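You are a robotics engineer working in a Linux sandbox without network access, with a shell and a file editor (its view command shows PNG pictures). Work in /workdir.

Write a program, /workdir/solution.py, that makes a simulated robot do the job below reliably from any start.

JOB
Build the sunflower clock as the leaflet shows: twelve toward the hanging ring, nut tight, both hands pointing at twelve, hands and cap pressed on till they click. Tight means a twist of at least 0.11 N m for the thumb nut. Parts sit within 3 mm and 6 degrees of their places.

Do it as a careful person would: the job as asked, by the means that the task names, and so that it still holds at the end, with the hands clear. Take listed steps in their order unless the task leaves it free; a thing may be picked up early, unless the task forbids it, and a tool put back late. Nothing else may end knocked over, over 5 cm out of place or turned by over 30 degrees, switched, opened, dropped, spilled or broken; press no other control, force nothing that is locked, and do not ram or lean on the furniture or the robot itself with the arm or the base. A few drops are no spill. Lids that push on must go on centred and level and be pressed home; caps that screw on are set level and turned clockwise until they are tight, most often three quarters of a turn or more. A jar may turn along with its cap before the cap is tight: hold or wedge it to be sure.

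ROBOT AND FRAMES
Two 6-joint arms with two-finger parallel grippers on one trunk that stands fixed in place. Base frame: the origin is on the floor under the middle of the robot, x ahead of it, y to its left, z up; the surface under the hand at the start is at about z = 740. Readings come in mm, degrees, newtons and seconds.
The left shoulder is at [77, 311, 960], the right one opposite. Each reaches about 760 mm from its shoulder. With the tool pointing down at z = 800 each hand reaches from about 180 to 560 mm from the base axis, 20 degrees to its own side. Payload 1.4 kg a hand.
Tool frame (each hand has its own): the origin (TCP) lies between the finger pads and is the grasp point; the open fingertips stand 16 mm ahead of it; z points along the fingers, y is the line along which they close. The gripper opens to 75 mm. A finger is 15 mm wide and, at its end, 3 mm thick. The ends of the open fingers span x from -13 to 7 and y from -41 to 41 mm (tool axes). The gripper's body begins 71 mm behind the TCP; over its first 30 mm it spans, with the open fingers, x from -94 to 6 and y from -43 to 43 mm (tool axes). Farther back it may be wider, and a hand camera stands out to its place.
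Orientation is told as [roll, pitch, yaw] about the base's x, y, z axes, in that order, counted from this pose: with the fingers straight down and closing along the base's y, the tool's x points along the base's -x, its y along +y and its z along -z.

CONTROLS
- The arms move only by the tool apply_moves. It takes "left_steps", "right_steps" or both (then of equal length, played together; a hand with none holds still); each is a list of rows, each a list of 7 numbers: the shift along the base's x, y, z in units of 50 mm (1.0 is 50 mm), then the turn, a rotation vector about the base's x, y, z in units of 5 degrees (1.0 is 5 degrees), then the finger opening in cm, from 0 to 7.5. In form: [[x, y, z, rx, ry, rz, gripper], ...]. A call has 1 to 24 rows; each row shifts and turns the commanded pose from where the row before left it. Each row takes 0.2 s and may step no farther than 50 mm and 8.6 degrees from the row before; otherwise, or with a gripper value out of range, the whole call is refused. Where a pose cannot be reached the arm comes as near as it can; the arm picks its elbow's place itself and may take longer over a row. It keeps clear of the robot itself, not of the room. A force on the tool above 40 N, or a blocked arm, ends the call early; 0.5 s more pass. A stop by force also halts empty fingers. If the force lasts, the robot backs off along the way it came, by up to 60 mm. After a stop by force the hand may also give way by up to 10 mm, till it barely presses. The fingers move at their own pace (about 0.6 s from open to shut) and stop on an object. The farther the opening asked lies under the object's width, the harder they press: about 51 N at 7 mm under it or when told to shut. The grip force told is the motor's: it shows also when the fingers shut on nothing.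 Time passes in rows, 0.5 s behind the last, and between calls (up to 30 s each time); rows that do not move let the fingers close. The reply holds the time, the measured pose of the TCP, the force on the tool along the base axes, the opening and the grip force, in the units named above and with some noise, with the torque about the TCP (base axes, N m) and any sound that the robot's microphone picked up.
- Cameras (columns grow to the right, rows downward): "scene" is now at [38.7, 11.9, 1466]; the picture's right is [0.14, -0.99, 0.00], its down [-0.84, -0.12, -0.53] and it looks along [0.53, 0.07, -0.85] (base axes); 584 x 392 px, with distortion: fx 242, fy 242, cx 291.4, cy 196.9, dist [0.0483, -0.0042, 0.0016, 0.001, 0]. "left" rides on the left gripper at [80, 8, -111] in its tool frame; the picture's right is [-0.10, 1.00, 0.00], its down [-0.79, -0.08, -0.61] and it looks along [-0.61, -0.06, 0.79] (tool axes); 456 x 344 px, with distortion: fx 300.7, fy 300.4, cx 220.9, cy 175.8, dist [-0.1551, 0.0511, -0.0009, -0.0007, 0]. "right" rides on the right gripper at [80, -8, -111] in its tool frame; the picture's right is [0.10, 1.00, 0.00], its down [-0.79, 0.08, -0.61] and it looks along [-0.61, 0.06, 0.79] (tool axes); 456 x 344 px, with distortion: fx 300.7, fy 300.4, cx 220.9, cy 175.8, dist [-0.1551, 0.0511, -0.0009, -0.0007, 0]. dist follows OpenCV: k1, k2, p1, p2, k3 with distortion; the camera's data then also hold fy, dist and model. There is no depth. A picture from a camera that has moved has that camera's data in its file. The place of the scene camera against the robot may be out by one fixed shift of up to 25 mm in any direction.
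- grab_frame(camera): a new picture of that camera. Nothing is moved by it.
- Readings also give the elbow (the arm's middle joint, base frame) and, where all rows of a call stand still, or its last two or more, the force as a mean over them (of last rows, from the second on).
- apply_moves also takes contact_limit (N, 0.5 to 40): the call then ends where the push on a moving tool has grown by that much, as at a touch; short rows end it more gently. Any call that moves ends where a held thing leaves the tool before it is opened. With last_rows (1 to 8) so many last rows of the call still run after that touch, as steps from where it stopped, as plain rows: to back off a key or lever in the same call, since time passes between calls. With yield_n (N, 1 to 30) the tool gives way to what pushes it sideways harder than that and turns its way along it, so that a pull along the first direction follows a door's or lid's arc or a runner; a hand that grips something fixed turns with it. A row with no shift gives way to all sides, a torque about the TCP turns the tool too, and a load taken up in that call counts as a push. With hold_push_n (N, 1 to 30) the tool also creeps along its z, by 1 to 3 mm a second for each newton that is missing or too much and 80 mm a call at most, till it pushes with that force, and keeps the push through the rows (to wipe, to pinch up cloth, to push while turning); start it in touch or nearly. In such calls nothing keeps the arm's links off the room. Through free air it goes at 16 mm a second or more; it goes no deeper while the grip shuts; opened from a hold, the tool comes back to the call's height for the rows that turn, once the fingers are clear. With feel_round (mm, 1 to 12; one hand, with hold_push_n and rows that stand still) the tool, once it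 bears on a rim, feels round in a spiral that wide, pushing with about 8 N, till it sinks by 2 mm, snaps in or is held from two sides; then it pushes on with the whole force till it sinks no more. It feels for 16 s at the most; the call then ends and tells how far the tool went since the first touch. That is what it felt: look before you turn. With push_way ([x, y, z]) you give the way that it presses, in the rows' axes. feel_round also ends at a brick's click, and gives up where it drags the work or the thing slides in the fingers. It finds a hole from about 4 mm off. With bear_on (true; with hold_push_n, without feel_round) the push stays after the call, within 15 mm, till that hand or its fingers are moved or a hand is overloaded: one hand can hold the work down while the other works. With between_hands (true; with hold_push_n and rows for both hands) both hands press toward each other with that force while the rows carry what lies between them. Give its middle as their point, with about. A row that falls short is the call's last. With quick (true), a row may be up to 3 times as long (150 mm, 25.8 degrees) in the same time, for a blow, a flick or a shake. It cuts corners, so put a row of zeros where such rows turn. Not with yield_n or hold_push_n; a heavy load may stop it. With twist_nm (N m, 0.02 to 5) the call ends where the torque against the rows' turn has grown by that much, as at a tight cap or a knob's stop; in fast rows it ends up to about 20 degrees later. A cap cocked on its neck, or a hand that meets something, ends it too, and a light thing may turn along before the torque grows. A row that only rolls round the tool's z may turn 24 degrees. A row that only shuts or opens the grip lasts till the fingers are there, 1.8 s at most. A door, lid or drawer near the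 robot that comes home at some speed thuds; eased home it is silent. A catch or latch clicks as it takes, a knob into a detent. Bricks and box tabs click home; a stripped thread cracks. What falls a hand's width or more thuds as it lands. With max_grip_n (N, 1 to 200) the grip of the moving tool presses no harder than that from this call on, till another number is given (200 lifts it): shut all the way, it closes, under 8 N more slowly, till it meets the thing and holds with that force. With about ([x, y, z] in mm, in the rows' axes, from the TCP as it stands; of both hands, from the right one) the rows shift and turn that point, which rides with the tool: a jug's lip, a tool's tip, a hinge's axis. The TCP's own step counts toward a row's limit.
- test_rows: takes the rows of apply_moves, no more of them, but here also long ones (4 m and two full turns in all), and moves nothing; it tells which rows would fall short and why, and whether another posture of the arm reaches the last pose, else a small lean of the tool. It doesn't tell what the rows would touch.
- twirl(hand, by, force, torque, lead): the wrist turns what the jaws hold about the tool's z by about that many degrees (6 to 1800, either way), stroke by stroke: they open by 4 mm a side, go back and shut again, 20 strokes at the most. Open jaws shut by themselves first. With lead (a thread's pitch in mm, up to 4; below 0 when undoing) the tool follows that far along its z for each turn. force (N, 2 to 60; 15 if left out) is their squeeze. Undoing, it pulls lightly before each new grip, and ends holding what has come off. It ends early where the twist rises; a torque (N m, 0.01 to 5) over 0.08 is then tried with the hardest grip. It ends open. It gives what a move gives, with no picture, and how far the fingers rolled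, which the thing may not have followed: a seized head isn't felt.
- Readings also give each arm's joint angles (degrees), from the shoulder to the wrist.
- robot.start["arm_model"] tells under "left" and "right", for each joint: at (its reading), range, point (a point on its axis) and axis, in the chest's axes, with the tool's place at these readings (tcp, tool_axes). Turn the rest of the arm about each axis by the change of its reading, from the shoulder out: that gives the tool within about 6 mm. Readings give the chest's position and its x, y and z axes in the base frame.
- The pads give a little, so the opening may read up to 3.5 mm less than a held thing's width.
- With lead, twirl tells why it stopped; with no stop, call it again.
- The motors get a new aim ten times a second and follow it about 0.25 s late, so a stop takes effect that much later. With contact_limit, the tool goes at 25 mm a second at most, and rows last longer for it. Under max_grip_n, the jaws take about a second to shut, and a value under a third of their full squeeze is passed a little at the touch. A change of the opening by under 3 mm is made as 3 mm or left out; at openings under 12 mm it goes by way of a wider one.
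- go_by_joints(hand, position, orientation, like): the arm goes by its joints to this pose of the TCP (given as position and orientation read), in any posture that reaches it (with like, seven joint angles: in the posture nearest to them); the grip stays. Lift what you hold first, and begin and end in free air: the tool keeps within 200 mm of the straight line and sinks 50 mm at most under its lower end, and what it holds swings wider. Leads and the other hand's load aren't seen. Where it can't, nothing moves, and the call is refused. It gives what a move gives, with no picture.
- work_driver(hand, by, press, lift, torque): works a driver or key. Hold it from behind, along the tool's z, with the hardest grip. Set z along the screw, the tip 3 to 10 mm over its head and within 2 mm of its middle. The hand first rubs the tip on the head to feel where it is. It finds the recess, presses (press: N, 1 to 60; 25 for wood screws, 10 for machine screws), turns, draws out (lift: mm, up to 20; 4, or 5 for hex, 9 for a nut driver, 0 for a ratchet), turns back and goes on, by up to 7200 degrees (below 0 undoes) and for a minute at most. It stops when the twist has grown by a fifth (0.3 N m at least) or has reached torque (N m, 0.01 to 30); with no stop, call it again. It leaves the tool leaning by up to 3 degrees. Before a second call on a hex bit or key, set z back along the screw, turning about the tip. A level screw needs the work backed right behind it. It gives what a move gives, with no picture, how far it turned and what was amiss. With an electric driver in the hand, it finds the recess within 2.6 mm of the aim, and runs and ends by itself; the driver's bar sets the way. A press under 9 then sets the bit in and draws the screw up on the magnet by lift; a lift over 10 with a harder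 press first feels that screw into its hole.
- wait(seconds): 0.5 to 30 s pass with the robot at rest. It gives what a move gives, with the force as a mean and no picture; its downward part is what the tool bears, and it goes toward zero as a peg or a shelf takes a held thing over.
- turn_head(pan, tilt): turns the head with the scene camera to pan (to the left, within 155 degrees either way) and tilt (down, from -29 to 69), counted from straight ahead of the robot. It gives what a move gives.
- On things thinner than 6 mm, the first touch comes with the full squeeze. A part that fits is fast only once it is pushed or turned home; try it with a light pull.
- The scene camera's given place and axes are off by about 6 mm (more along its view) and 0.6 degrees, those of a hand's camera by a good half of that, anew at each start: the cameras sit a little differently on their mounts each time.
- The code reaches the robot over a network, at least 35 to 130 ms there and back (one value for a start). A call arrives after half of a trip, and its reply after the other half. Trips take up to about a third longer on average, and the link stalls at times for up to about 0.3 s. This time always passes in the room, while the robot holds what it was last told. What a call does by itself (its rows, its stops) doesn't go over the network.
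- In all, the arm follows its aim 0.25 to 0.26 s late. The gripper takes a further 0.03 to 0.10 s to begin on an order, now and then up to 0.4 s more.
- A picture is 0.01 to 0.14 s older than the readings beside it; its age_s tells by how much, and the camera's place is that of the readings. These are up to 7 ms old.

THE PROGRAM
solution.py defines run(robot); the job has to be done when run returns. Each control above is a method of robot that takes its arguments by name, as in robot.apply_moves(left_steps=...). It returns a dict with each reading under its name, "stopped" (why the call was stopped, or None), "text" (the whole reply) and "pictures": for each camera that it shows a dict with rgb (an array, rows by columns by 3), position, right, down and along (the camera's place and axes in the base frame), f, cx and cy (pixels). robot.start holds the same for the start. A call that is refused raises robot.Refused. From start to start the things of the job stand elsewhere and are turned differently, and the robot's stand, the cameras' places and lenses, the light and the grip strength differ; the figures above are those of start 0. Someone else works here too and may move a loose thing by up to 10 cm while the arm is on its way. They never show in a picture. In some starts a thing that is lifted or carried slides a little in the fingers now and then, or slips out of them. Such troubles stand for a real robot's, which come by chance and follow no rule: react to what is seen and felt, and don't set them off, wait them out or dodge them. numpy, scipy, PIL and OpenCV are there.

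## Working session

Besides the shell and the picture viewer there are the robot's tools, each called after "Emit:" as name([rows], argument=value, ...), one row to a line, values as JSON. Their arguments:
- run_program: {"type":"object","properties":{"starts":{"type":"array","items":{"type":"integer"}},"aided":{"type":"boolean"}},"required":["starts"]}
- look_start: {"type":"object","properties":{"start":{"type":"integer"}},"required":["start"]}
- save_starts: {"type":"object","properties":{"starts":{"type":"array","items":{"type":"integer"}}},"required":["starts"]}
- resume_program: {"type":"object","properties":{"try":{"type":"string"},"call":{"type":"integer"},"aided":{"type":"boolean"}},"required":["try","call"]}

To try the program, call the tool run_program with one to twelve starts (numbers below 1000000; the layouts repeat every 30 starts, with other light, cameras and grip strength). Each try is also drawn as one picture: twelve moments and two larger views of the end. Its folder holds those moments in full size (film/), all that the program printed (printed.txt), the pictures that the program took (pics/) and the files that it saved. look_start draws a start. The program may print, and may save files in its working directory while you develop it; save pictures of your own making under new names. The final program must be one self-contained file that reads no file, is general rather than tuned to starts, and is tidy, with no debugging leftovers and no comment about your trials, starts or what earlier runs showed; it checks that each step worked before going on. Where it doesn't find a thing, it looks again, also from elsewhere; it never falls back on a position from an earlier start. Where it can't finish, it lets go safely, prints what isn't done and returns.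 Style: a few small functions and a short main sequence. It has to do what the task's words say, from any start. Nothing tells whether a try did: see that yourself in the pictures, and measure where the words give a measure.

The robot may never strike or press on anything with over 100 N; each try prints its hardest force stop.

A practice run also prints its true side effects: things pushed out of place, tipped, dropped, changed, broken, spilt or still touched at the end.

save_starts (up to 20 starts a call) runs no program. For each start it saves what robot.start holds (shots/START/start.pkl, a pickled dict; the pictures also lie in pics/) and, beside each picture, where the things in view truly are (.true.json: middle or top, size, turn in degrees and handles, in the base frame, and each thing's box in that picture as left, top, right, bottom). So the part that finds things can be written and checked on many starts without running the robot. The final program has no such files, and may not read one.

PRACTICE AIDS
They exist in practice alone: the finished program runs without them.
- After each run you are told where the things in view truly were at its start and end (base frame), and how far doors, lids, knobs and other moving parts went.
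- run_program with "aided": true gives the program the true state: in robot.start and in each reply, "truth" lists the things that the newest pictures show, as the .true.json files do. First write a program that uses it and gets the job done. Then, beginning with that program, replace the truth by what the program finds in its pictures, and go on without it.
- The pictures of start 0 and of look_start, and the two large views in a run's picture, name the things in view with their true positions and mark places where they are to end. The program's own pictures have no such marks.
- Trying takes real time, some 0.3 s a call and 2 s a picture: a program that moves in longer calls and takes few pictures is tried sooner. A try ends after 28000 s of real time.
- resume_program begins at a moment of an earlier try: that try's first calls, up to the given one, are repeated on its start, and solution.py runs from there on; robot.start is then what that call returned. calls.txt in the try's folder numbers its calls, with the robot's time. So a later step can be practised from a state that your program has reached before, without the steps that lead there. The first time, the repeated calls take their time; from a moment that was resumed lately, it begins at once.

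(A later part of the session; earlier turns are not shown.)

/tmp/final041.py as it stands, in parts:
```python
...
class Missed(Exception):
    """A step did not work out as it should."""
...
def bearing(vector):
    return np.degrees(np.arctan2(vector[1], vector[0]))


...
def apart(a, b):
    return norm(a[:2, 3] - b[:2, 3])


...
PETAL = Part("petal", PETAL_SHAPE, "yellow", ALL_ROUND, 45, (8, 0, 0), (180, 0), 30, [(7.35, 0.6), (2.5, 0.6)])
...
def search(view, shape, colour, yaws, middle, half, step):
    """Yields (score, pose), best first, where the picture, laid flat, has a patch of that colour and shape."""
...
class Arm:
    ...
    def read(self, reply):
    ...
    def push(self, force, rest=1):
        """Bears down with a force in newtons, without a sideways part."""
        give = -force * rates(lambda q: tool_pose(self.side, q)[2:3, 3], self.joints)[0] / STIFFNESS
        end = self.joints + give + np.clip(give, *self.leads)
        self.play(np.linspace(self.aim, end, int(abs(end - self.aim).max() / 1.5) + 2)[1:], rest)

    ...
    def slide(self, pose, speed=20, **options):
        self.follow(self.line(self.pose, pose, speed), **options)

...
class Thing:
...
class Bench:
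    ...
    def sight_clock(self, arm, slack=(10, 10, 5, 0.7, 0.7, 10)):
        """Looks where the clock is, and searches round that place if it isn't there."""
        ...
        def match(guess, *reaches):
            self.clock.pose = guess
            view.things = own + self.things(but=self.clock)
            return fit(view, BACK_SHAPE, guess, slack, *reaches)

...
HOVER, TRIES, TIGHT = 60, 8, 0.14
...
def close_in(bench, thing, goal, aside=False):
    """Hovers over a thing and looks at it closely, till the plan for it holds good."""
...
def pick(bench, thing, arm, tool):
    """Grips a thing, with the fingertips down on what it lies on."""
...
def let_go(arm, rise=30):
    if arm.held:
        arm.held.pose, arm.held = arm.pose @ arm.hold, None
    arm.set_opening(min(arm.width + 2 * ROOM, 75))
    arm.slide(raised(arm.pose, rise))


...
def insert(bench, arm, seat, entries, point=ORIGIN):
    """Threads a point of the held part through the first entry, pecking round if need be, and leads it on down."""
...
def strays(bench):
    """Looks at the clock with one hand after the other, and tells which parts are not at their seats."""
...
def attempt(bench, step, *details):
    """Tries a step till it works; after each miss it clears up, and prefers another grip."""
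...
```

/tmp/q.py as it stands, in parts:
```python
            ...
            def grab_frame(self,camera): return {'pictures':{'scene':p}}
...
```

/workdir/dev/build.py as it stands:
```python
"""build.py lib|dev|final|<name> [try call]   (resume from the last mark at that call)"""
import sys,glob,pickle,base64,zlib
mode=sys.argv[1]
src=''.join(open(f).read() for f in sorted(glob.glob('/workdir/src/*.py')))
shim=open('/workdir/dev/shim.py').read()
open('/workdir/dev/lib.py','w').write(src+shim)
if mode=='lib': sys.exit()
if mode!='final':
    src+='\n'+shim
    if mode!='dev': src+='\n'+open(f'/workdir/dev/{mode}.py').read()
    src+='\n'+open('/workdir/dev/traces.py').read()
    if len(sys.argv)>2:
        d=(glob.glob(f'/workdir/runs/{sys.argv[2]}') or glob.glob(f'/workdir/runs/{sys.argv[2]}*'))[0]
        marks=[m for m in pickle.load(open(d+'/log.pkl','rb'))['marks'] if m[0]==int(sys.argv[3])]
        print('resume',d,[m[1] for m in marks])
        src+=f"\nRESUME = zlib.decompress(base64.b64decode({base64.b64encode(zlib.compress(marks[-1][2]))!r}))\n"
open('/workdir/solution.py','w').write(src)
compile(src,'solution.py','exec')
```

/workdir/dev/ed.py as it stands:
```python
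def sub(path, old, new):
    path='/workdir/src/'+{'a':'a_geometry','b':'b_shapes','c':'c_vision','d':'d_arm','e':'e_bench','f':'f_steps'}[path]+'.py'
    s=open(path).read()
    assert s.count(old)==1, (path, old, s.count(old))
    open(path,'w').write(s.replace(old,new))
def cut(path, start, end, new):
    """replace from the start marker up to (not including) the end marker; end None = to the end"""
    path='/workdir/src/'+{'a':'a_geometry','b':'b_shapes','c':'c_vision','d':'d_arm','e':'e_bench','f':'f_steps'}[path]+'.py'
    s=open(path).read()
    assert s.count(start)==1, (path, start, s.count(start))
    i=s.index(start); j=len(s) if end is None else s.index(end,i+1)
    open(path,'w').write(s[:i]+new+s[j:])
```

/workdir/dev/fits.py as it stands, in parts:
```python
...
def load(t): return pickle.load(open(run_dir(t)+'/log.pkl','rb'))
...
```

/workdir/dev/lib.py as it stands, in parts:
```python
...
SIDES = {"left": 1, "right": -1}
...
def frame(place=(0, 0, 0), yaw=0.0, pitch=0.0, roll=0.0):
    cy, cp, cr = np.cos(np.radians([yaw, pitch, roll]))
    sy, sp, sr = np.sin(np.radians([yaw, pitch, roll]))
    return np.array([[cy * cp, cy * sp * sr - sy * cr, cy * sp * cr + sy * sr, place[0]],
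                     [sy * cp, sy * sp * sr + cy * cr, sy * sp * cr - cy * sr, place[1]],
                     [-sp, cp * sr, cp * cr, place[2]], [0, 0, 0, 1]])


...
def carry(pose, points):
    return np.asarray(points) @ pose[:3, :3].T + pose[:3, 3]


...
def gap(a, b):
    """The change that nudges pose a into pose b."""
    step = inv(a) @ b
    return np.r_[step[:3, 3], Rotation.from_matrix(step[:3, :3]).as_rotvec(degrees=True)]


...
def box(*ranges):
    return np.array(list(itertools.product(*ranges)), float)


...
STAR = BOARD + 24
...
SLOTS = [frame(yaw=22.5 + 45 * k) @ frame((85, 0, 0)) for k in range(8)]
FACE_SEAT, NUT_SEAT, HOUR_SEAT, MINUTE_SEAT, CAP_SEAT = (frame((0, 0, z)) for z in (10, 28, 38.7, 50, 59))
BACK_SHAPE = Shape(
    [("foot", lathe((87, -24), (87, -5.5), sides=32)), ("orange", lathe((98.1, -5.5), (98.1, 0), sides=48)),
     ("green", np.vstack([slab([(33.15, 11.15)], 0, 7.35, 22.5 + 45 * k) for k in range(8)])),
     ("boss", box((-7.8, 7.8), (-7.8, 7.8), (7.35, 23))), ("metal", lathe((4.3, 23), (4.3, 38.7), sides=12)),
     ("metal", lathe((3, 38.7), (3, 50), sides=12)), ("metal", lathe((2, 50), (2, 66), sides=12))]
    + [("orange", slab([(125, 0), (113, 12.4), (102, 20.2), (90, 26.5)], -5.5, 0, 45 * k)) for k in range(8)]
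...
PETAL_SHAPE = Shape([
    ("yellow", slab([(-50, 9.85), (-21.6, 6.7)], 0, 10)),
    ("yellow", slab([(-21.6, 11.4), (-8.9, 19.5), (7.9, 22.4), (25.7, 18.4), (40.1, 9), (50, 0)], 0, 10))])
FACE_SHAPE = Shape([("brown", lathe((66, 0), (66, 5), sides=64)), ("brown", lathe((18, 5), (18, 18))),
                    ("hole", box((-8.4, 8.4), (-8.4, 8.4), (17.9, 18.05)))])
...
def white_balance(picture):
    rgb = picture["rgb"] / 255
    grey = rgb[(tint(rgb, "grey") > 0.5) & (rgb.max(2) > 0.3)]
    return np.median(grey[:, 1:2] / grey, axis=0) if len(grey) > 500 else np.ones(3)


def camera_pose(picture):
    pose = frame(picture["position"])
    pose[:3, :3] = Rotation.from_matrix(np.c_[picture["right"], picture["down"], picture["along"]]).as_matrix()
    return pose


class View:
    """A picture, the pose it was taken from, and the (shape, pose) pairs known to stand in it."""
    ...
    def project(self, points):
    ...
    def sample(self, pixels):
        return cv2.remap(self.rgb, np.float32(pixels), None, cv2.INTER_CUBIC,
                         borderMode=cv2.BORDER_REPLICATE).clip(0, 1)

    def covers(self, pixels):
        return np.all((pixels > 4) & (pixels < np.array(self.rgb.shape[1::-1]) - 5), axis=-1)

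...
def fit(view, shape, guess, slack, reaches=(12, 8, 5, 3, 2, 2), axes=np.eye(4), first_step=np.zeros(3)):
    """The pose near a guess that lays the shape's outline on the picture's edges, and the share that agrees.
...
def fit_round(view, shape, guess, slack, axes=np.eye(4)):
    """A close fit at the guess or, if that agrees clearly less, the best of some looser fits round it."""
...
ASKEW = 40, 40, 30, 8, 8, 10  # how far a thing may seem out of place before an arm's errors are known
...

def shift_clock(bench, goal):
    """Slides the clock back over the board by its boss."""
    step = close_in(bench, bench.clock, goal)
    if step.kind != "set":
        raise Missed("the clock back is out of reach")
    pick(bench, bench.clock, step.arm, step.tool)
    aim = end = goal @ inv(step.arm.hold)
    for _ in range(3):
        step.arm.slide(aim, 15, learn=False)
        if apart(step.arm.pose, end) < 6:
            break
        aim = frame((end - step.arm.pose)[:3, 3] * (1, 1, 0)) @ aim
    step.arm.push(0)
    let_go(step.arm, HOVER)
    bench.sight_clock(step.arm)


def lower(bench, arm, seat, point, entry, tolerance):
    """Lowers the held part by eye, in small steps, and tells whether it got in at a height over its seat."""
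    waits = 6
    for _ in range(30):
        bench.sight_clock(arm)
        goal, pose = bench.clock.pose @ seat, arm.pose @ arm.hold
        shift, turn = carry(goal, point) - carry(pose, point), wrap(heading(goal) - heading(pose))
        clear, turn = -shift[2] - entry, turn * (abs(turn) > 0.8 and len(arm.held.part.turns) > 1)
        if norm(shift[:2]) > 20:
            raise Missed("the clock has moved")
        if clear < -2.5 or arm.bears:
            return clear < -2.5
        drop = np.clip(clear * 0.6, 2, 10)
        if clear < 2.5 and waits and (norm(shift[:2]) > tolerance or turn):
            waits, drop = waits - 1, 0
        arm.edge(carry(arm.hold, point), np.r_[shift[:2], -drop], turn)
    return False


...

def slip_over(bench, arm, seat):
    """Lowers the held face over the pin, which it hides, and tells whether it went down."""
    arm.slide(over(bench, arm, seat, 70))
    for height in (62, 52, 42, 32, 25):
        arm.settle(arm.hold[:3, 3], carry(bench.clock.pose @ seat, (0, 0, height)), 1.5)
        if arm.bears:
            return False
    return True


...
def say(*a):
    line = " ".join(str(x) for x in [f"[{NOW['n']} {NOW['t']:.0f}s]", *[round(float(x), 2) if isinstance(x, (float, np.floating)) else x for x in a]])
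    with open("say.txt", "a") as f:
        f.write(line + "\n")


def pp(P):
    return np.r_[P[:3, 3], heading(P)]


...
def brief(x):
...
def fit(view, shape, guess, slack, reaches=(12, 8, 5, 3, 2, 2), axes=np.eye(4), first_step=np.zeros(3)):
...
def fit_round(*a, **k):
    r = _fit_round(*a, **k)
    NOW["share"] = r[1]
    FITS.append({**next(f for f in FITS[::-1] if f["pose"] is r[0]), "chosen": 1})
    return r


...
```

View /workdir/runs/041_start151/film.png

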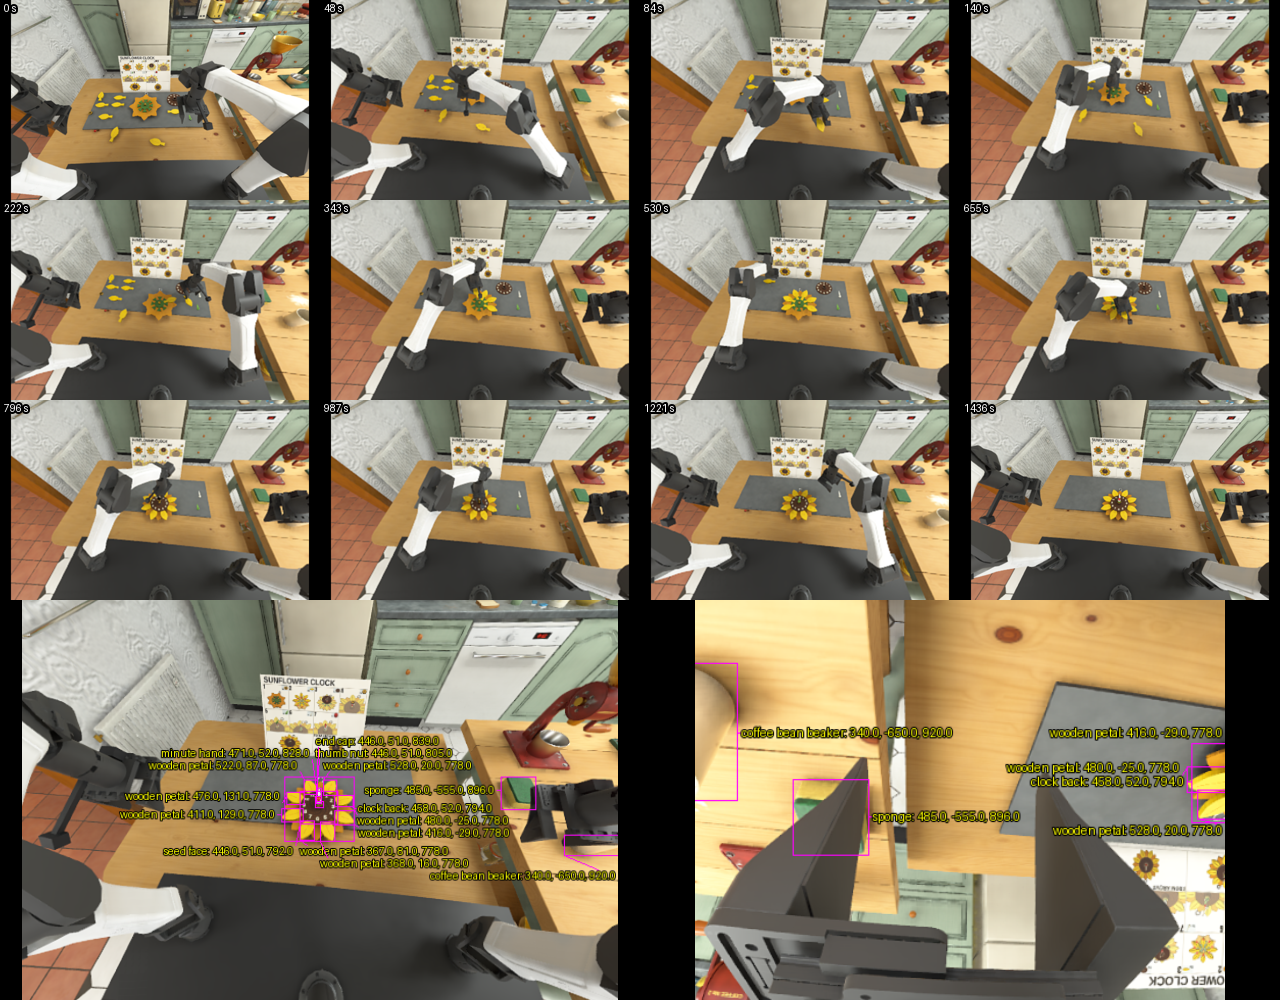

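```bash
cd /workdir/dev; cat st.py | head -60; cat ts.py | head -40; ls ../runs/041_start151/pics | head -8; cat ../runs/041_start151/pics/$(ls ../runs/041_start151/pics | grep json | sed -n 5p)
```

```text
import sys;sys.path.insert(0,'/workdir/dev')
from fits import *
def bench_at(t,n=None,name=None):
    M=load(t)['marks']
    m=[m for m in M if (n is None or m[0]==n) and (name is None or m[1]==name)][-1]
    return restore(m[2],None)
import sys;sys.path.insert(0,'/workdir/dev')
from util import *
from lib import *
import time
def truth(s):
    th={}
    for c in ['scene','left','right']:
        for t in json.load(open(f'/workdir/shots/{s}/pics/000_{c}.true.json'))['things']: th[(t['name'],tuple(t['centre']))]=t
    return list(th.values())
NAMES={'clock back':'clock back','petal':'wooden petal','face':'seed face','thumb nut':'thumb nut','cap':'end cap','hour hand':'hour hand','minute hand':'minute hand'}
if __name__=='__main__':
  for s in range(30):
    t0=time.time();d=pickle.load(open(f'shots/{s}/start.pkl','rb'));p=d['pictures']['scene'];v=View(p,white_balance(p),camera_pose(p));T=truth(s);o=[]
    sc,B=next(search(v,TRAY,'grey',range(-12,13,3),np.array([550,50,BOARD]),(330,700),8))
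    B,sh=fit([v],TRAY,B,(40,40,15,.5,.5,3),(20,12,8,5,3,2,2))
    o.append(f'{sc:.2f} {sh:.2f} {gap(frame((0,0,BOARD)),B).round(1)}')
    v.pose=frame((*B[:2,3],BOARD),heading(B))@inv(B)@v.pose
    v.things=[(ROUND_TRAY,frame((*B[:2,3],BOARD),heading(B)))]
    for part,n in((BACK,2),(FACE,2),(PETAL,10),(HOUR,2),(MINUTE,2),(CAP,3),(NUT,3)):
        name=NAMES[part.name]
        f=list(itertools.islice(search(v,part.shape,part.colour,part.yaws,np.array([465,B[1,3],STAR if part is BACK else BOARD]),(295,510),2.5),n))
        tt=[t for t in T if t['name']==name]; txt=''
        for k,(sc,W) in enumerate(f):
            m=[t for t in tt if norm(W[:2,3]-t['centre'][:2])<45]
            if k<(8 if part is PETAL else 1) and sc>.3: v.things.append((part.shape,W))
            if part is PETAL and k<6 and m and abs(wrap(heading(W)-m[0]['yaw']))<25: continue
            txt+=f" {sc*100:.0f}"+('' if m else '!')+('R' if m and name=='wooden petal' and abs(wrap(heading(W)-m[0]['yaw']))>25 else '')
        o.append(name.split()[-1 if 'hand' not in name else 0][:4]+txt)
    print(s,'|'.join(o),round(time.time()-t0,1))
000_left.json
000_left.png
000_right.json
000_right.png
000_scene.json
000_scene.png
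007_scene.json
007_scene.png
{"position": [160.6, 446.8, 1098.4], "right": [0.0962, 0.9945, 0.0415], "down": [0.5862, -0.0904, 0.8052], "along": [0.8045, -0.0531, -0.5916], "f": 300.7, "cx": 220.9, "cy": 175.8, "fy": 300.4, "dist": [-0.1551, 0.0511, -0.0009, -0.0007, 0], "model": "radial", "age_s": 0.021}
```

```bash
cd /workdir/runs; grep -h "seated" 03[89]*/say.txt 040*/say.txt | grep " petal " | head -5; python3 - <<'EOF'
import glob,re,numpy as np
rows=[]
for f in sorted(glob.glob('03[789]*/say.txt')+glob.glob('040*/say.txt')):
    ctx=''
    for l in open(f):
        if '] mount' in l: ctx='mount'
        if '] strays' in l: ctx='strays'
        if '] set_face' in l: ctx2=1
        m=re.search(r'seated (\w+) petal \[(.*?)\] share (\S+) TRUE \[(.*?)\]',l)
        if m:
            a=np.array(m[2].split(),float);t=np.array(m[4].split(),float)
            rows.append((ctx=='mount',m[1]=='True',float(m[3]),*a[:3],*t))
R=np.array(rows,float)
for name,sel in (('mount',R[:,0]==1),('strays',R[:,0]==0)):
    r=R[sel&(R[:,2]>.4)&(abs(R[:,6])<5)]
    print(name,len(r),'seen x',np.percentile(r[:,3],(0,1,10,50,90,99,100)).round(1),'true x',np.percentile(r[:,6],(0,1,10,50,90,99,100)).round(1),'diff',np.percentile(r[:,3]-r[:,6],(1,10,50,90,99)).round(1))
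    print('  y',np.percentile(abs(r[:,4]),(50,90,99,100)).round(1),'z',np.percentile(r[:,5],(1,10,50,90,99)).round(1))
EOF
```

```text
[122 156s]   seated True petal [-1.6  0.   0.5  0.5  0.3  0.3] share 1.0 TRUE [-1.1 -0.1  0. ] yaw 0 tilt 0
[180 223s]   seated True petal [0.7 0.5 0.3 0.5 0.5 0. ] share 1.0 TRUE [1.2 0.7 0. ] yaw 0 tilt 0
[242 296s]   seated True petal [-0.2  0.3  0.6  0.3  0.5 -0.2] share 0.99 TRUE [-0.7  0.7  0. ] yaw 0 tilt 0
[272 327s]   seated True petal [0.4 0.6 0.8 0.1 0.8 0.2] share 0.98 TRUE [0.6 1.5 0. ] yaw 0 tilt 0
[330 405s]   seated True petal [ 1.7  0.3  0.3 -0.5  2.7 -0.1] share 0.83 TRUE [2.  1.4 0. ] yaw 0 tilt 0
mount 239 seen x [-1.9 -1.7 -0.7  0.2  1.   2.   3.9] true x [-2.1 -1.8 -0.7  0.1  0.9  2.   3. ] diff [-1.3 -0.6  0.1  0.8  1.3]
  y [0.3 0.7 1.2 1.7] z [-0.9 -0.3  0.1  0.5  1.4]
strays 368 seen x [-1.9 -1.8 -1.   0.   1.   1.7  2.1] true x [-2.5 -2.  -1.2 -0.2  0.7  1.8  2.3] diff [-1.3 -0.7  0.2  1.2  2. ]
  y [0.5 1.2 1.8 2.3] z [-0.9 -0.5 -0.1  0.3  0.8]
```

```bash
cd /workdir/dev; cat > track.py <<'EOF'
import sys,glob,json
from lib import *
from PIL import Image
d=glob.glob(f'/workdir/runs/{sys.argv[1]}*')[0]
clock=frame((float(sys.argv[2]),float(sys.argv[3]),STAR),float(sys.argv[4])); k=int(sys.argv[5])
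def pic(f):
    p=json.load(open(f[:-3]+'json'));p['rgb']=np.array(Image.open(f).convert('RGB'));return p
gains={s:white_balance(pic(f'{d}/pics/000_{s}.png')) for s in SIDES}
files=sorted([f for f in glob.glob(d+'/pics/*.png') if 'scene' not in f],key=lambda f:int(f.split('/')[-1].split('_')[0]))
last={};prev=-9
lo,hi=int(sys.argv[6]),int(sys.argv[7])
for f in files:
    n,side=f.split('/')[-1][:-4].split('_');n=int(n)
    if not lo<=n<=hi: continue
    p=pic(f);v=View(p,gains[side],camera_pose(p))
    if not v.covers(v.project(carry(clock,[[0,0,0],carry(SLOTS[k],[0,0,0])]))).all(): continue
    g=last.get(side,clock)
    pose,sh=max((fit(v,BACK_SHAPE,frame(s)@g,ASKEW,(16,12,8,5,3,2,2)) for s in [(0,0,0)]),key=second)
    if sh<.4:
        pose,sh=max((fit(v,BACK_SHAPE,frame(s)@clock,ASKEW,(16,12,8,5,3,2,2)) for s in box((-10,0,10),(-10,0,10),[0])),key=second)
    if sh<.3: continue
    last[side]=pose
    v.things=[(BACK_SHAPE,pose)]
    q,s2=fit_round(v,PETAL_SHAPE,pose@SLOTS[k],(5,5,2,3,3,5))
    if s2>.5: print(n,side[0],round(sh,2),round(s2,2),gap(pose@SLOTS[k],q)[:3].round(1),end=' | ')
EOF
timeout 550 python3 track.py 041_start151 446 51.5 2 7 100 1141 | fold -w 220
```

```text
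514 l 0.36 0.95 [ 0.3  0.2 -0. ] | 516 l 0.35 0.54 [-0.9  0.   0.5] | 554 l 0.48 0.97 [ 0.2  0.5 -0.1] | 615 l 0.44 0.53 [-0.5  0.7 -0.3] | 618 l 0.53 0.84 [ 0.2 -0.1  0.2] | 624 r 0.49 0.7 [-0.6  0.7 -0.1] | 
```

```bash
cd /workdir/dev; cat > track.py <<'EOF'
import sys,glob,json
from lib import *
from PIL import Image
d=glob.glob(f'/workdir/runs/{sys.argv[1]}*')[0]
clock=frame((float(sys.argv[2]),float(sys.argv[3]),STAR),float(sys.argv[4])); k=int(sys.argv[5])
def pic(f):
    p=json.load(open(f[:-3]+'json'));p['rgb']=np.array(Image.open(f).convert('RGB'));return p
gains={s:white_balance(pic(f'{d}/pics/000_{s}.png')) for s in SIDES}
files=sorted([f for f in glob.glob(d+'/pics/*.png') if 'scene' not in f],key=lambda f:int(f.split('/')[-1].split('_')[0]))
last={};prev=-9
lo,hi,faceon=map(int,sys.argv[6:9])
for f in files:
    n,side=f.split('/')[-1][:-4].split('_');n=int(n)
    if not lo<=n<=hi: continue
    p=pic(f);v=View(p,gains[side],camera_pose(p))
    if not v.covers(v.project(carry(clock,[[0,0,0],carry(SLOTS[k],[0,0,0])]))).all(): continue
    def one(g):
        for r in ((16,12,8,5,3),(4,3,2,2)):
            v.things=[(PETAL_SHAPE,g@s) for s in SLOTS]+[(FACE_SHAPE,g@FACE_SEAT)]*(n>faceon)
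            g,sh=fit(v,BACK_SHAPE,g,ASKEW,r)
        return g,sh
    pose,sh=one(last.get(side,clock))
    if sh<.5: pose,sh=max([(pose,sh)]+[one(frame(s)@clock) for s in box((-10,0,10),(-10,0,10),[0])],key=second)
    if sh<.4: continue
    last[side]=pose
    v.things=[(BACK_SHAPE,pose)]+[(FACE_SHAPE,pose@FACE_SEAT)]*(n>faceon)
    q,s2=fit_round(v,PETAL_SHAPE,pose@SLOTS[k],(5,5,2,3,3,5))
    if s2>.4: print(n,side[0],round(sh,2),round(s2,2),gap(pose@SLOTS[k],q)[:3].round(1),end=' | ',flush=True)
EOF
timeout 550 python3 track.py 041_start151 446 51.5 2 7 610 1141 680 | fold -w 220; grep -n scene <(ls ../runs/041_start151/pics) | tr '\n' ' '
```

```text
615 l 0.71 0.53 [-0.5  0.7 -0.3] | 618 l 0.84 0.84 [ 0.2 -0.   0.2] | 624 r 0.77 0.7 [-0.6  0.7 -0.1] | 684 r 0.89 1.0 [ 0.7  1.  -0.8] | 706 l 0.76 0.52 [-0.6  0.1 -0.1] | 708 l 0.77 0.56 [ 0.2  0.4 -0.8] | 710 l 0.8 0.
59 [-0.6 -0.1 -0.1] | 712 l 0.73 0.59 [-0.9  0.2 -0. ] | 714 l 0.74 0.62 [-1.1  0.1 -0.1] | 716 l 0.78 0.66 [-1.1 -0.  -0.1] | 718 l 0.76 0.65 [-1.3 -0.1  0.1] | 720 l 0.8 0.62 [-1.7 -0.1  0.2] | 722 l 0.75 0.62 [-1.6 -0
.2  0.3] | 724 l 0.77 0.65 [-2.   0.   0.5] | 726 l 0.8 0.61 [-1.3 -0.1  0.3] | 728 l 0.75 0.59 [-1.1  0.2  0.1] | 731 l 0.76 0.68 [-1.3 -0.1  0.2] | 733 l 0.76 0.61 [-1.3 -0.1  0.1] | 735 l 0.7 0.56 [-1.3 -0.2  0. ] | 7
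37 l 0.73 0.6 [-1.1 -0.1 -0.1] | 739 l 0.76 0.49 [-1.1 -0.2 -0.2] | 741 l 0.68 0.51 [-1.  -0.2 -0.2] | 743 l 0.74 0.59 [-1.4 -0.1 -0.4] | 745 l 0.75 0.6 [-1.3 -0.1 -0.5] | 747 l 0.69 0.57 [ 1.9 -0.6  0.4] | 752 l 0.89 0.
69 [ 3.3 -1.  -0.3] | 757 l 0.73 0.85 [ 3.6  0.  -0. ] | 772 l 0.76 0.95 [ 3.8  0.2 -0.4] | 788 l 0.76 0.88 [ 3.6 -0.  -0.1] | 802 l 0.73 0.91 [ 3.8  0.2 -0.4] | 815 l 0.71 0.9 [ 3.6 -0.  -0.1] | 829 l 0.76 0.93 [ 3.4 -0
.1 -0.2] | 843 l 0.77 0.9 [ 3.4 -0.  -0. ] | 856 l 0.77 0.94 [ 3.5  0.  -0.2] | 871 l 0.74 0.95 [ 3.8  0.2 -0.4] | 885 l 0.76 0.99 [ 3.6  0.2 -0.5] | 899 l 0.77 0.93 [ 3.6 -0.  -0.2] | 914 l 0.77 0.92 [ 3.6  0.1 -0.3] | 
928 l 0.82 0.99 [ 3.8  0.3 -0.4] | 939 l 0.77 0.97 [ 3.7  0.2 -0.5] | 945 l 0.93 0.99 [ 3.5 -0.2  0. ] | 5:000_scene.json 6:000_scene.png 7:007_scene.json 8:007_scene.png 29:045_scene.json 30:045_scene.png 31:046_scene.json 32:046_scene.png 33:047_scene.json 34:047_scene.png 513:621_scene.json 514:621_scene.png 
```

```bash
cd /workdir/runs/041_start151; sed -n 738,760p calls.txt | tr '\n' ';'; python3 - <<'EOF'
from PIL import Image
import json
ims=[Image.open(f'pics/{n}_left.png').convert('RGB') for n in (728,743,745,747,752,757)]
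W=Image.new('RGB',(456*3,344*2))
for i,im in enumerate(ims): W.paste(im,(456*(i%3),344*(i//3)))
W.save('/tmp/a.png')
for n in (728,731,733,735,737,739,741,743,745,747,752): print(n,json.load(open(f'pics/{n}_left.json'))['position'])
EOF
```

```text
738 876.3 s apply_moves;739 877.7 s apply_moves;740 879.5 s apply_moves;741 881.1 s apply_moves;742 882.8 s apply_moves;743 884.6 s apply_moves;744 886.4 s apply_moves;745 887.6 s apply_moves;746 893.0 s apply_moves;747 894.0 s apply_moves;748 894.8 s go_by_joints;749 894.9 s grab_frame;750 896.5 s apply_moves;751 897.7 s apply_moves;752 899.1 s apply_moves;753 900.9 s apply_moves;754 902.5 s apply_moves;755 904.2 s apply_moves;756 906.0 s apply_moves;757 907.8 s apply_moves;758 909.1 s apply_moves;759 914.5 s apply_moves;760 915.5 s apply_moves;728 [358.5, 96.1, 943.7]
731 [358.5, 96.1, 940.6]
733 [359.2, 96.1, 931.5]
735 [359.7, 95.3, 928.5]
737 [361.1, 94.4, 925.3]
739 [360.6, 94.7, 922.5]
741 [360.3, 94.9, 922.1]
743 [360.4, 94.6, 920.4]
745 [360.3, 94.1, 920.1]
747 [360.9, 93.7, 917.4]
752 [503.8, 122.7, 970.3]
```

View /tmp/a.png

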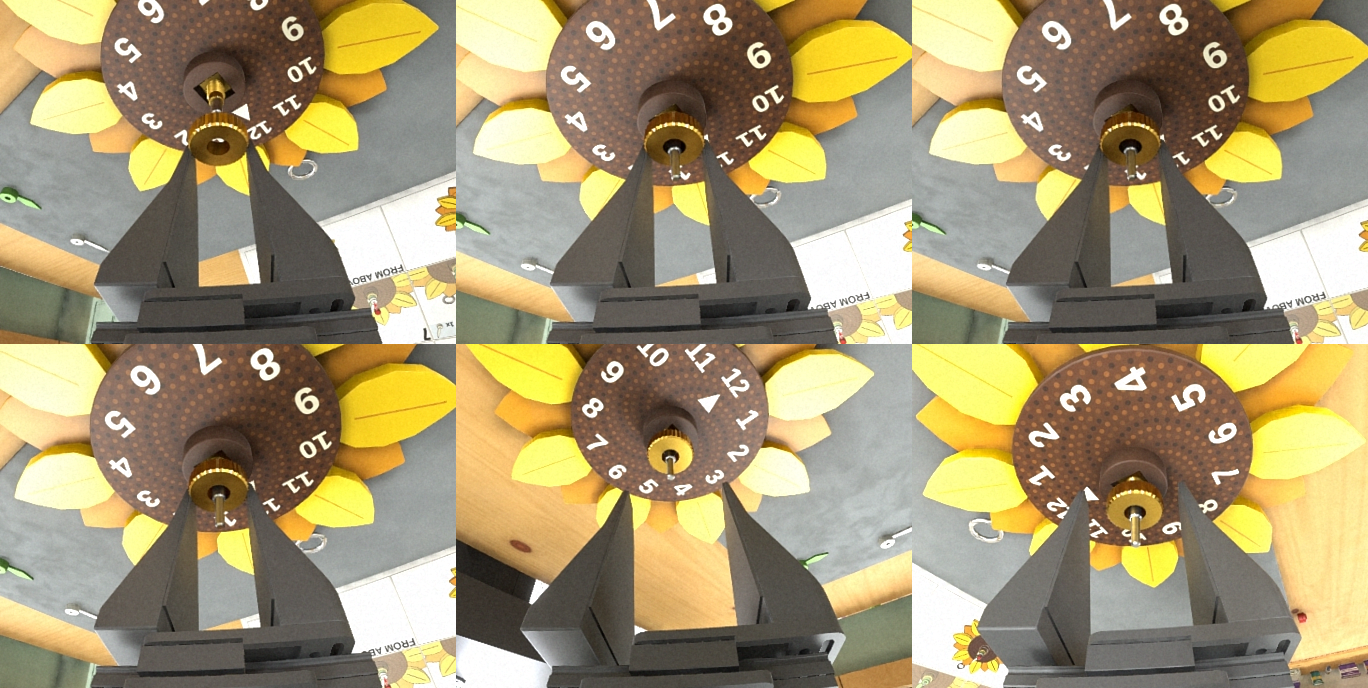

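```bash
cd /workdir/dev; cat > track2.py <<'EOF'
import sys,glob,json
from lib import *
from PIL import Image
d='/workdir/runs/041_start151'
clock=frame((446,51.5,STAR),2); k=7
def pic(f):
    p=json.load(open(f[:-3]+'json'));p['rgb']=np.array(Image.open(f).convert('RGB'));return p
gains={s:white_balance(pic(f'{d}/pics/000_{s}.png')) for s in SIDES}
ims=[]
for n in map(int,sys.argv[1:]):
    f=glob.glob(f'{d}/pics/{n}_*.png')[0];side=f[:-4].split('_')[-1]
    p=pic(f);v=View(p,gains[side],camera_pose(p))
    def one(g):
        for r in ((16,12,8,5,3),(4,3,2,2)):
            v.things=[(PETAL_SHAPE,g@s) for s in SLOTS]+[(FACE_SHAPE,g@FACE_SEAT)]*(n>680)
            g,sh=fit(v,BACK_SHAPE,g,ASKEW,r)
        return g,sh
    pose,sh=max([one(frame(s)@clock) for s in box((-10,0,10),(-10,0,10),[0])],key=second)
    x,y=np.meshgrid(np.arange(-50,60,.3),np.arange(-35,35,.3))
    im=np.uint8(255*v.sample(v.project(carry(pose@SLOTS[k],np.stack([x,y,0*x+10],-1))))).copy()
    pts=np.array([(-21.6, 11.4), (-8.9, 19.5), (7.9, 22.4), (25.7, 18.4), (40.1, 9), (50, 0)]);pts=np.vstack([pts,pts[::-1]*(1,-1)])
    cv2.polylines(im,[np.int32((pts+(50,35))/.3)],0,(255,0,255),1)
    cv2.putText(im,f'{n} {side} {sh:.2f}',(4,16),0,.55,(0,255,255),2);ims.append(im)
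while len(ims)%4: ims.append(0*ims[0])
Image.fromarray(np.vstack([np.hstack(ims[i:i+4]) for i in range(0,len(ims),4)])).save('/tmp/a.png')
EOF
ls ../runs/041_start151/pics | grep png | awk -F_ '$1>600 && $1<712' | tr '\n' ' '; python3 track2.py 618 624 684 704 706 716 728 737 745 747 752 757 2>&1 | tail -3
```

```text
602_left.png 604_left.png 606_left.png 608_left.png 610_left.png 612_left.png 615_left.png 618_left.png 621_scene.png 624_right.png 627_right.png 629_right.png 639_right.png 643_right.png 658_right.png 660_right.png 662_right.png 664_right.png 666_right.png 668_right.png 670_right.png 672_right.png 674_right.png 676_right.png 678_right.png 680_right.png 684_right.png 690_left.png 693_left.png 695_left.png 702_left.png 706_left.png 708_left.png 710_left.png     f=glob.glob(f'{d}/pics/{n}_*.png')[0];side=f[:-4].split('_')[-1]
      ~~~~~~~~~~~~~~~~~~~~~~~~~~~~~~~~^^^
IndexError: list index out of range
```

```bash
cd /workdir/dev; python3 track2.py 618 624 684 702 706 716 728 737 745 747 752 757 2>&1 | tail -3
```

```text
(no output)
```

View /tmp/a.png

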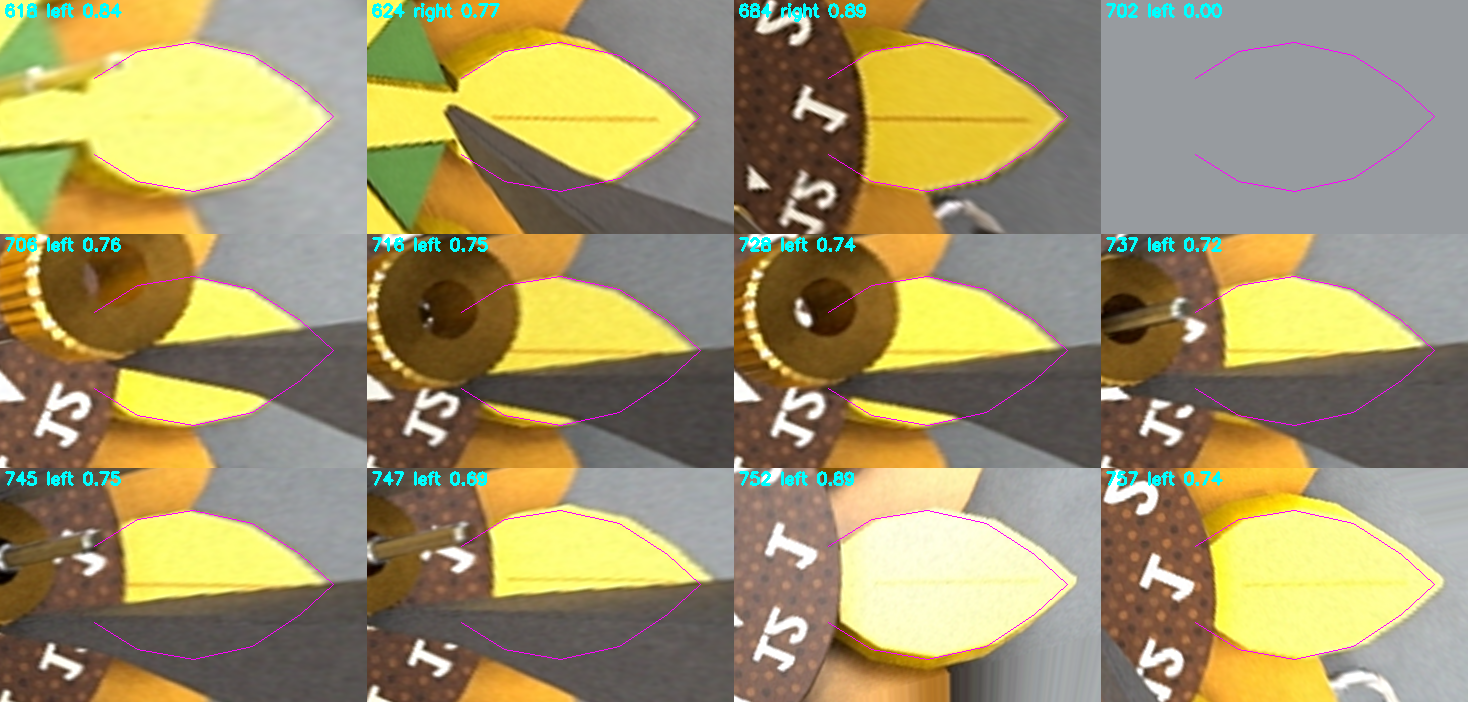

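```bash
cd /workdir/runs; python3 - <<'EOF'
import glob,re
for f in sorted(glob.glob('0[23]*/say.txt')+glob.glob('040*/say.txt')):
    L=open(f).read().split('\n')
    for i,l in enumerate(L):
        if 'left the tool' in l and '>>' in l:
            t=int(re.match(r'\[\d+ (\d+)s',l)[1])
            j=max([k for k in range(i) if 'picked at' in L[k]],default=0)
            p=max([k for k in range(i) if '] lift' in L[k]],default=0)
            c=max([k for k in range(i) if re.search(r'\] (approach|insert|set_down|lift|mount)',L[k])],default=0)
            nxt=[x for x in L[i:i+60] if 'located' in x and 'clock' not in x][:1]
            print(f[:13],'dt',t-int(re.match(r'\[\d+ (\d+)s',L[j])[1]),L[p].split('] ',1)[1][:60],'| in',L[c].split('] ')[1].split()[0],'|',re.search(r'row \d+',l)[0],'|',nxt and nxt[0].split('located')[1][:70])
EOF
for s in 143 145; do grep -n -i "left\|stop" 041_start$s/calls.txt | head -3; done; ls 041_start143/film
```

```text
024_start0/sa dt 104    swept -100 100 F [ 8.2 -5.  -1. ] T [-0.01, 0.05, -0.06]  | in swept | row 8 | []
032_start3/sa dt 4 lift  petal[ 512.4 -119.3  746.7  -88.8] R [ 512.6 -128.1  7 | in set_down | row 7 | []
032_start5/sa dt 10 lift  petal[321.  -17.1 740.   49.3] L [ 325.7  -11.6  756.8 | in set_down | row 6 |  petal[247.1  -1.  740.  -92.5] tilt 0.2 true [246.0, -3.0, 745.0] -93
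032_start6/sa dt 294 lift  thumb nut[503.4 335.2 746.6  -0.5] L [502.6 335.2 763. | in mount | row 6 | []
032_start6/sa dt 327 lift  thumb nut[503.4 335.2 746.6  -0.5] L [502.6 335.2 763. | in mount | row 7 | []
032_start6/sa dt 355 lift  thumb nut[503.4 335.2 746.6  -0.5] L [502.6 335.2 763. | in mount | row 6 | []
032_start6/sa dt 389 lift  thumb nut[503.4 335.2 746.6  -0.5] L [502.6 335.2 763. | in mount | row 5 | []
032_start6/sa dt 436 lift  thumb nut[503.4 335.2 746.6  -0.5] L [502.6 335.2 763. | in mount | row 6 | []
036_start43/s dt 4 lift  petal[559.4 431.1 746.5 -44.5] L [563.5 427.  763.5 13 | in set_down | row 6 |  petal[565.  424.5 746.5 -41. ] tilt 0.67 true [568.0, 424.0, 754.0] -
00_0s.png
01_48s.png
02_89s.png
03_131s.png
04_208s.png
05_320s.png
06_489s.png
07_645s.png
08_793s.png
09_928s.png
10_1142s.png
11_1366s.pngTraceback (most recent call last):
  File "<stdin>", line 11, in <module>
TypeError: 'NoneType' object is not subscriptable
```

```bash
cd /workdir/runs; python3 - <<'EOF'
import glob,re
for f in sorted(glob.glob('03[3-9]*/say.txt')+glob.glob('040*/say.txt')):
    L=open(f).read().split('\n')
    for i,l in enumerate(L):
        if 'left the tool' in l and '>>' in l:
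            t=int(re.match(r'\[\d+ (\d+)s',l)[1])
            j=max([k for k in range(i) if 'picked at' in L[k]],default=0)
            p=max([k for k in range(i) if '] lift' in L[k]],default=0)
            c=max([k for k in range(i) if re.search(r'\] (approach|insert|set_down|lift|mount)',L[k])],default=0)
            nxt=[x for x in L[i:i+60] if 'located' in x and 'clock' not in x][:1]
            print(f[:13],'dt',t-int(re.match(r'\[\d+ (\d+)s',L[j])[1]),L[p].split('] ',1)[1][:40],'| in',L[c].split('] ')[1].split()[0],'|',re.findall(r'row \d+',l),'|',nxt and nxt[0].split('located')[1][:40])
EOF
cat ../dev/slid3.py | head -30; cd ../dev; python3 slid3.py 03 2>&1 | tail -30 | cut -c1-200
```

```text
036_start43/s dt 4 lift  petal[559.4 431.1 746.5 -44.5] L [ | in set_down | ['row 6'] |  petal[565.  424.5 746.5 -41. ] tilt 0.6
036_start53/s dt 9 lift  petal[695.  376.9 748.8 -10.4] L [ | in set_down | [] |  petal[526.6 438.  747.1  85.1] tilt 0.0
036_start53/s dt 4 lift  petal[ 398.5  -56.   771.6 -125.4] | in approach | ['row 7'] |  petal[ 386.4  -72.9  770.  -121.1] tilt
036_start59/s dt 4 lift  petal[ 391.8  -50.6  781.7 -133. ] | in set_down | ['row 7'] |  petal[340.2 -70.7 766.4 -70.5] tilt 17.
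038_start79/s dt 317 lift  thumb nut[504.2 445.8 745.6  14.5] | in mount | ['row 7'] |  hour hand[ 424.9 -275.8  745.8   -1.2] 
039_start118/ dt 6 lift  petal[ 319.    -3.6  741.6 -110.1] | in set_down | [] |  petal[ 486.1 -113.5  747.1  -89.6] tilt
040_start126/ dt 7 lift  petal[ 712.6  308.   749.2 -161.2] | in set_down | ['row 22'] |  petal[615.2 270.5 748.3 158.7] tilt 0.2
040_start139/ dt 4 lift  face[ 504.9 -168.8  746.6    1.2]  | in lift | ['row 8'] |  face[ 509.3 -166.4  746.5   -3.9] tilt 
"""petal radii (truth) at the step marks from the face on"""
import pickle,numpy as np,sys,glob,math,re
np.set_printoptions(precision=1,suppress=True,linewidth=200)
def radii(r):
    c=[t for t in r.get('truth',[]) if t['name']=='clock back']
    if not c: return None
    c=c[0]
    o=np.array(c['centre'][:2])-12*np.array([math.cos(math.radians(c['yaw']+90)),math.sin(math.radians(c['yaw']+90))])
    ps=[np.array(t['centre'][:2])-o for t in r['truth'] if t['name']=='wooden petal' and t['centre'][2]>775]
    out=np.full(8,np.nan)
    for p in ps:
        k=int(((math.degrees(math.atan2(p[1],p[0]))-c['yaw']-90)%360)//45)
        if np.linalg.norm(p)<100: out[k]=np.linalg.norm(p)-85
    return out,c['yaw'],o
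for pat in sys.argv[1:]:
  for d in sorted(glob.glob(f'../runs/{pat}*')):
    try: D=pickle.load(open(d+'/log.pkl','rb'))
    except Exception: continue
    pics=[(n,radii(r)) for n,name,kw,r,a in D['log'] if name=='grab_frame' and radii(r)]
    for m in D['marks']:
        if m[1] in('set_face','tighten_nut','end'):
            p=[x for x in pics if x[0]<=m[0] and np.isfinite(x[1][0]).sum()>=6]
            if p: print(d[8:],m[1].ljust(11),p[-1][0],p[-1][1][0],p[-1][1][1],p[-1][1][2])
039_start106 tighten_nut 739 [-1.1 -0.9  0.3  0.9  0.4 -0.3 -0.5 -0.8] -89.0 [446.   48.8]
039_start106 end         1520 [-0.2 -0.5 -1.  -0.4 -0.5 -0.3 -0.1  0.2] -89.0 [446.   48.8]
039_start107 set_face    624 [ 1.2 -0.1  0.9  0.2  0.7  0.1 -0.3  0.6] -88.0 [447.   48.6]
039_start107 tighten_nut 748 [ 0.2 -0.1  0.9  0.2  0.7  0.1 -0.3  0.6] -88.0 [447.   48.6]
039_start107 end         1110 [ 0.7 -0.1  0.9 -0.3 -0.6  0.1 -1.2  0.3] -88.0 [449.   47.6]
039_start111 set_face    640 [-0.3 -0.5  0.4 -0.1 -0.6  1.  -0.4  0.3] -88.0 [448.   47.6]
039_start111 tighten_nut 750 [-1.2 -0.5  0.4  0.2 -0.1 -0.5 -0.3  0.6] -88.0 [448.   47.6]
039_start111 end         1496 [-1.2 -0.5  0.4  0.2 -0.1 -0.5 -1.6 -0.3] -88.0 [449.   47.6]
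039_start115 set_face    654 [ 0.6  0.1  0.3 -0.4 -1.8 -0.3 -1.   0.7] -89.0 [446.   43.8]
039_start115 tighten_nut 761 [-0.7 -0.9 -1.  -1.7 -0.9  0.6 -1.4 -1.5] -89.0 [446.   44.8]
039_start115 end         1090 [-1.2 -1.  -1.4 -2.  -0.6  0.1 -1.2 -1.9] -88.0 [445.   46.6]
039_start118 set_face    651 [ 0.2  0.5 -0.   0.2  0.7  0.1 -1.7 -0.7] -88.0 [419.   43.6]
039_start118 set_face    659 [ 0.2  0.5 -0.   0.2  0.7  0.1 -1.7 -0.7] -88.0 [419.   43.6]
039_start118 tighten_nut 776 [ 0.7 -0.1 -0.9 -1.   0.3  0.6 -1.3  0.3] -88.0 [418.   44.6]
039_start118 end         1118 [ 1.2 -0.3 -0.8 -1.   0.2  0.4 -1.5 -0.1] -87.0 [418.   44.4]
039_start119 set_face    589 [ 1.6 -0.1 -0.   0.6  0.3  0.1 -0.3  0.3] 2.0 [445.4  48. ]
039_start119 tighten_nut 700 [ 0.2 -1.  -0.   1.   0.8  0.1 -0.8  0.3] 2.0 [445.4  48. ]
039_start119 end         1073 [-0.1 -1.  -0.9  0.6  1.2  0.1 -0.8  0.3] 2.0 [444.4  49. ]
039_start91 set_face    608 [ 0.2  0.3 -0.4 -0.3 -0.6  0.1  1.  -0.3] -88.0 [445.   50.6]
039_start91 tighten_nut 711 [-0.3  0.8 -0.4 -1.3  0.3 -0.5 -0.3 -0.7] -88.0 [445.   50.6]
039_start91 end         1148 [ 0.6  0.5 -0.3 -1.1 -0.7 -0.9 -0.5 -0.7] -92.0 [443.   51.4]
039_start94 set_face    680 [-0.7  1.   0.7 -0.1  0.9 -0.3 -1.  -0.6] -89.0 [445.   43.8]
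039_start94 tighten_nut 802 [-0.7  1.   0.7 -0.1  0.9 -0.3 -1.  -0.6] -89.0 [445.   43.8]
039_start94 end         1183 [-0.2  0.1 -0.6 -0.4  0.4 -0.3 -0.5 -1.1] -89.0 [447.   43.8]
039_start95 set_face    647 [ 0.7  0.5  0.9  0.6 -0.6 -0.3  0.1 -0.7] -88.0 [446.   46.6]
039_start95 tighten_nut 746 [ 0.7  0.5  0.9  0.6 -0.6  0.1 -1.2 -1. ] -88.0 [446.   46.6]
039_start95 end         1086 [-1.2 -0.5  0.9  0.6  0.3  0.4 -1.6 -1.6] -88.0 [443.   48.6]
039_start98 set_face    653 [ 1.5  1.   0.3 -1.   0.   0.6  0.3 -0.6] -89.0 [445.   43.8]
039_start98 tighten_nut 768 [ 0.2  0.1 -0.6 -1.4  0.   0.  -0.1 -1.5] -89.0 [445.   44.8]
039_start98 end         1177 [ 0.6  0.1 -0.6 -1.  -0.4  0.  -0.1 -1.5] -89.0 [445.   44.8]
```

```bash
cd /workdir/dev; python3 - <<'EOF'
from ed import *
sub('f','''def slip_over(''','''def tuck_in(bench, petal):
    """Slides a petal that has crept out from under the face back against the hub."""
    thing = Thing(PETAL, bench.clock.pose @ petal.pose)
    bench.mounted.remove(petal)
    try:
        arm = take_hold(bench, thing, thing.pose)
        arm.slide(frame(-6 * thing.pose[:3, 0]) @ arm.pose, 5, learn=False)
        let_go(arm, 45)
    finally:
        bench.mounted.insert(0, petal)


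def slip_over(''')
cut('f','def shift_clock','def lower','''def take_hold(bench, thing, goal):
    """Grips a thing that is to be slid to a goal, and tells with which arm."""
    step = close_in(bench, thing, goal)
    if step.kind != "set":
        raise Missed(f"the {thing.part.name} is out of reach")
    pick(bench, thing, step.arm, step.tool)
    return step.arm


def shift_clock(bench, goal):
    """Slides the clock back over the board by its boss."""
    arm = take_hold(bench, bench.clock, goal)
    aim = end = goal @ inv(arm.hold)
    for _ in range(3):
        arm.slide(aim, 15, learn=False)
        if apart(arm.pose, end) < 6:
            break
        aim = frame((end - arm.pose)[:3, 3] * (1, 1, 0)) @ aim
    arm.push(0)
    let_go(arm, HOVER)
    bench.sight_clock(arm)


''')
EOF
cat > e15.py <<'EOF'

# practice only: pull petals out, and push them back
def radii(bench, tag):
    r = bench.robot.grab_frame(camera="scene")
    c = [t for t in r["truth"] if t["name"] == "clock back"][0]
    C = frame((*c["centre"][:2], STAR), c["yaw"] + 90) @ frame((-12, 0, 0))
    out = np.full(8, np.nan)
    for t in r["truth"]:
        if t["name"] == "wooden petal":
            p = carry(inv(C), t["centre"])
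            out[int(bearing(p) % 360 // 45)] = norm(p[:2]) - 85
    say("RADII", tag, out, pp(C))
    print(tag, out, pp(C))


def pull(bench, petal):
    thing = Thing(PETAL, bench.clock.pose @ petal.pose)
    bench.mounted.remove(petal)
    try:
        arm = take_hold(bench, thing, thing.pose)
        arm.slide(frame(5 * thing.pose[:3, 0]) @ arm.pose, 5, learn=False)
        let_go(arm, 45)
    finally:
        bench.mounted.insert(0, petal)


def main(bench):
    radii(bench, "start")
    for k in (7, 2, 4, 0):
        petal = next(t for t in bench.mounted if t.pose is SLOTS[k])
        attempt(bench, pull, petal)
        radii(bench, f"pulled {k}")
        attempt(bench, tuck_in, petal)
        radii(bench, f"tucked {k}")
    print([brief(t) for t in strays(bench)])
EOF
grep "\] strays" ../runs/039_start107/say.txt; tail -1 ../runs/039_start107/calls.txt
```

```text
[618 753s] strays 
[1107 1423s] strays 
1116 1436.7 s apply_moves
```

```bash
cd /workdir/dev; python3 build.py e15 039_start107 1107
```

```text
resume /workdir/runs/039_start107 ['strays']
```

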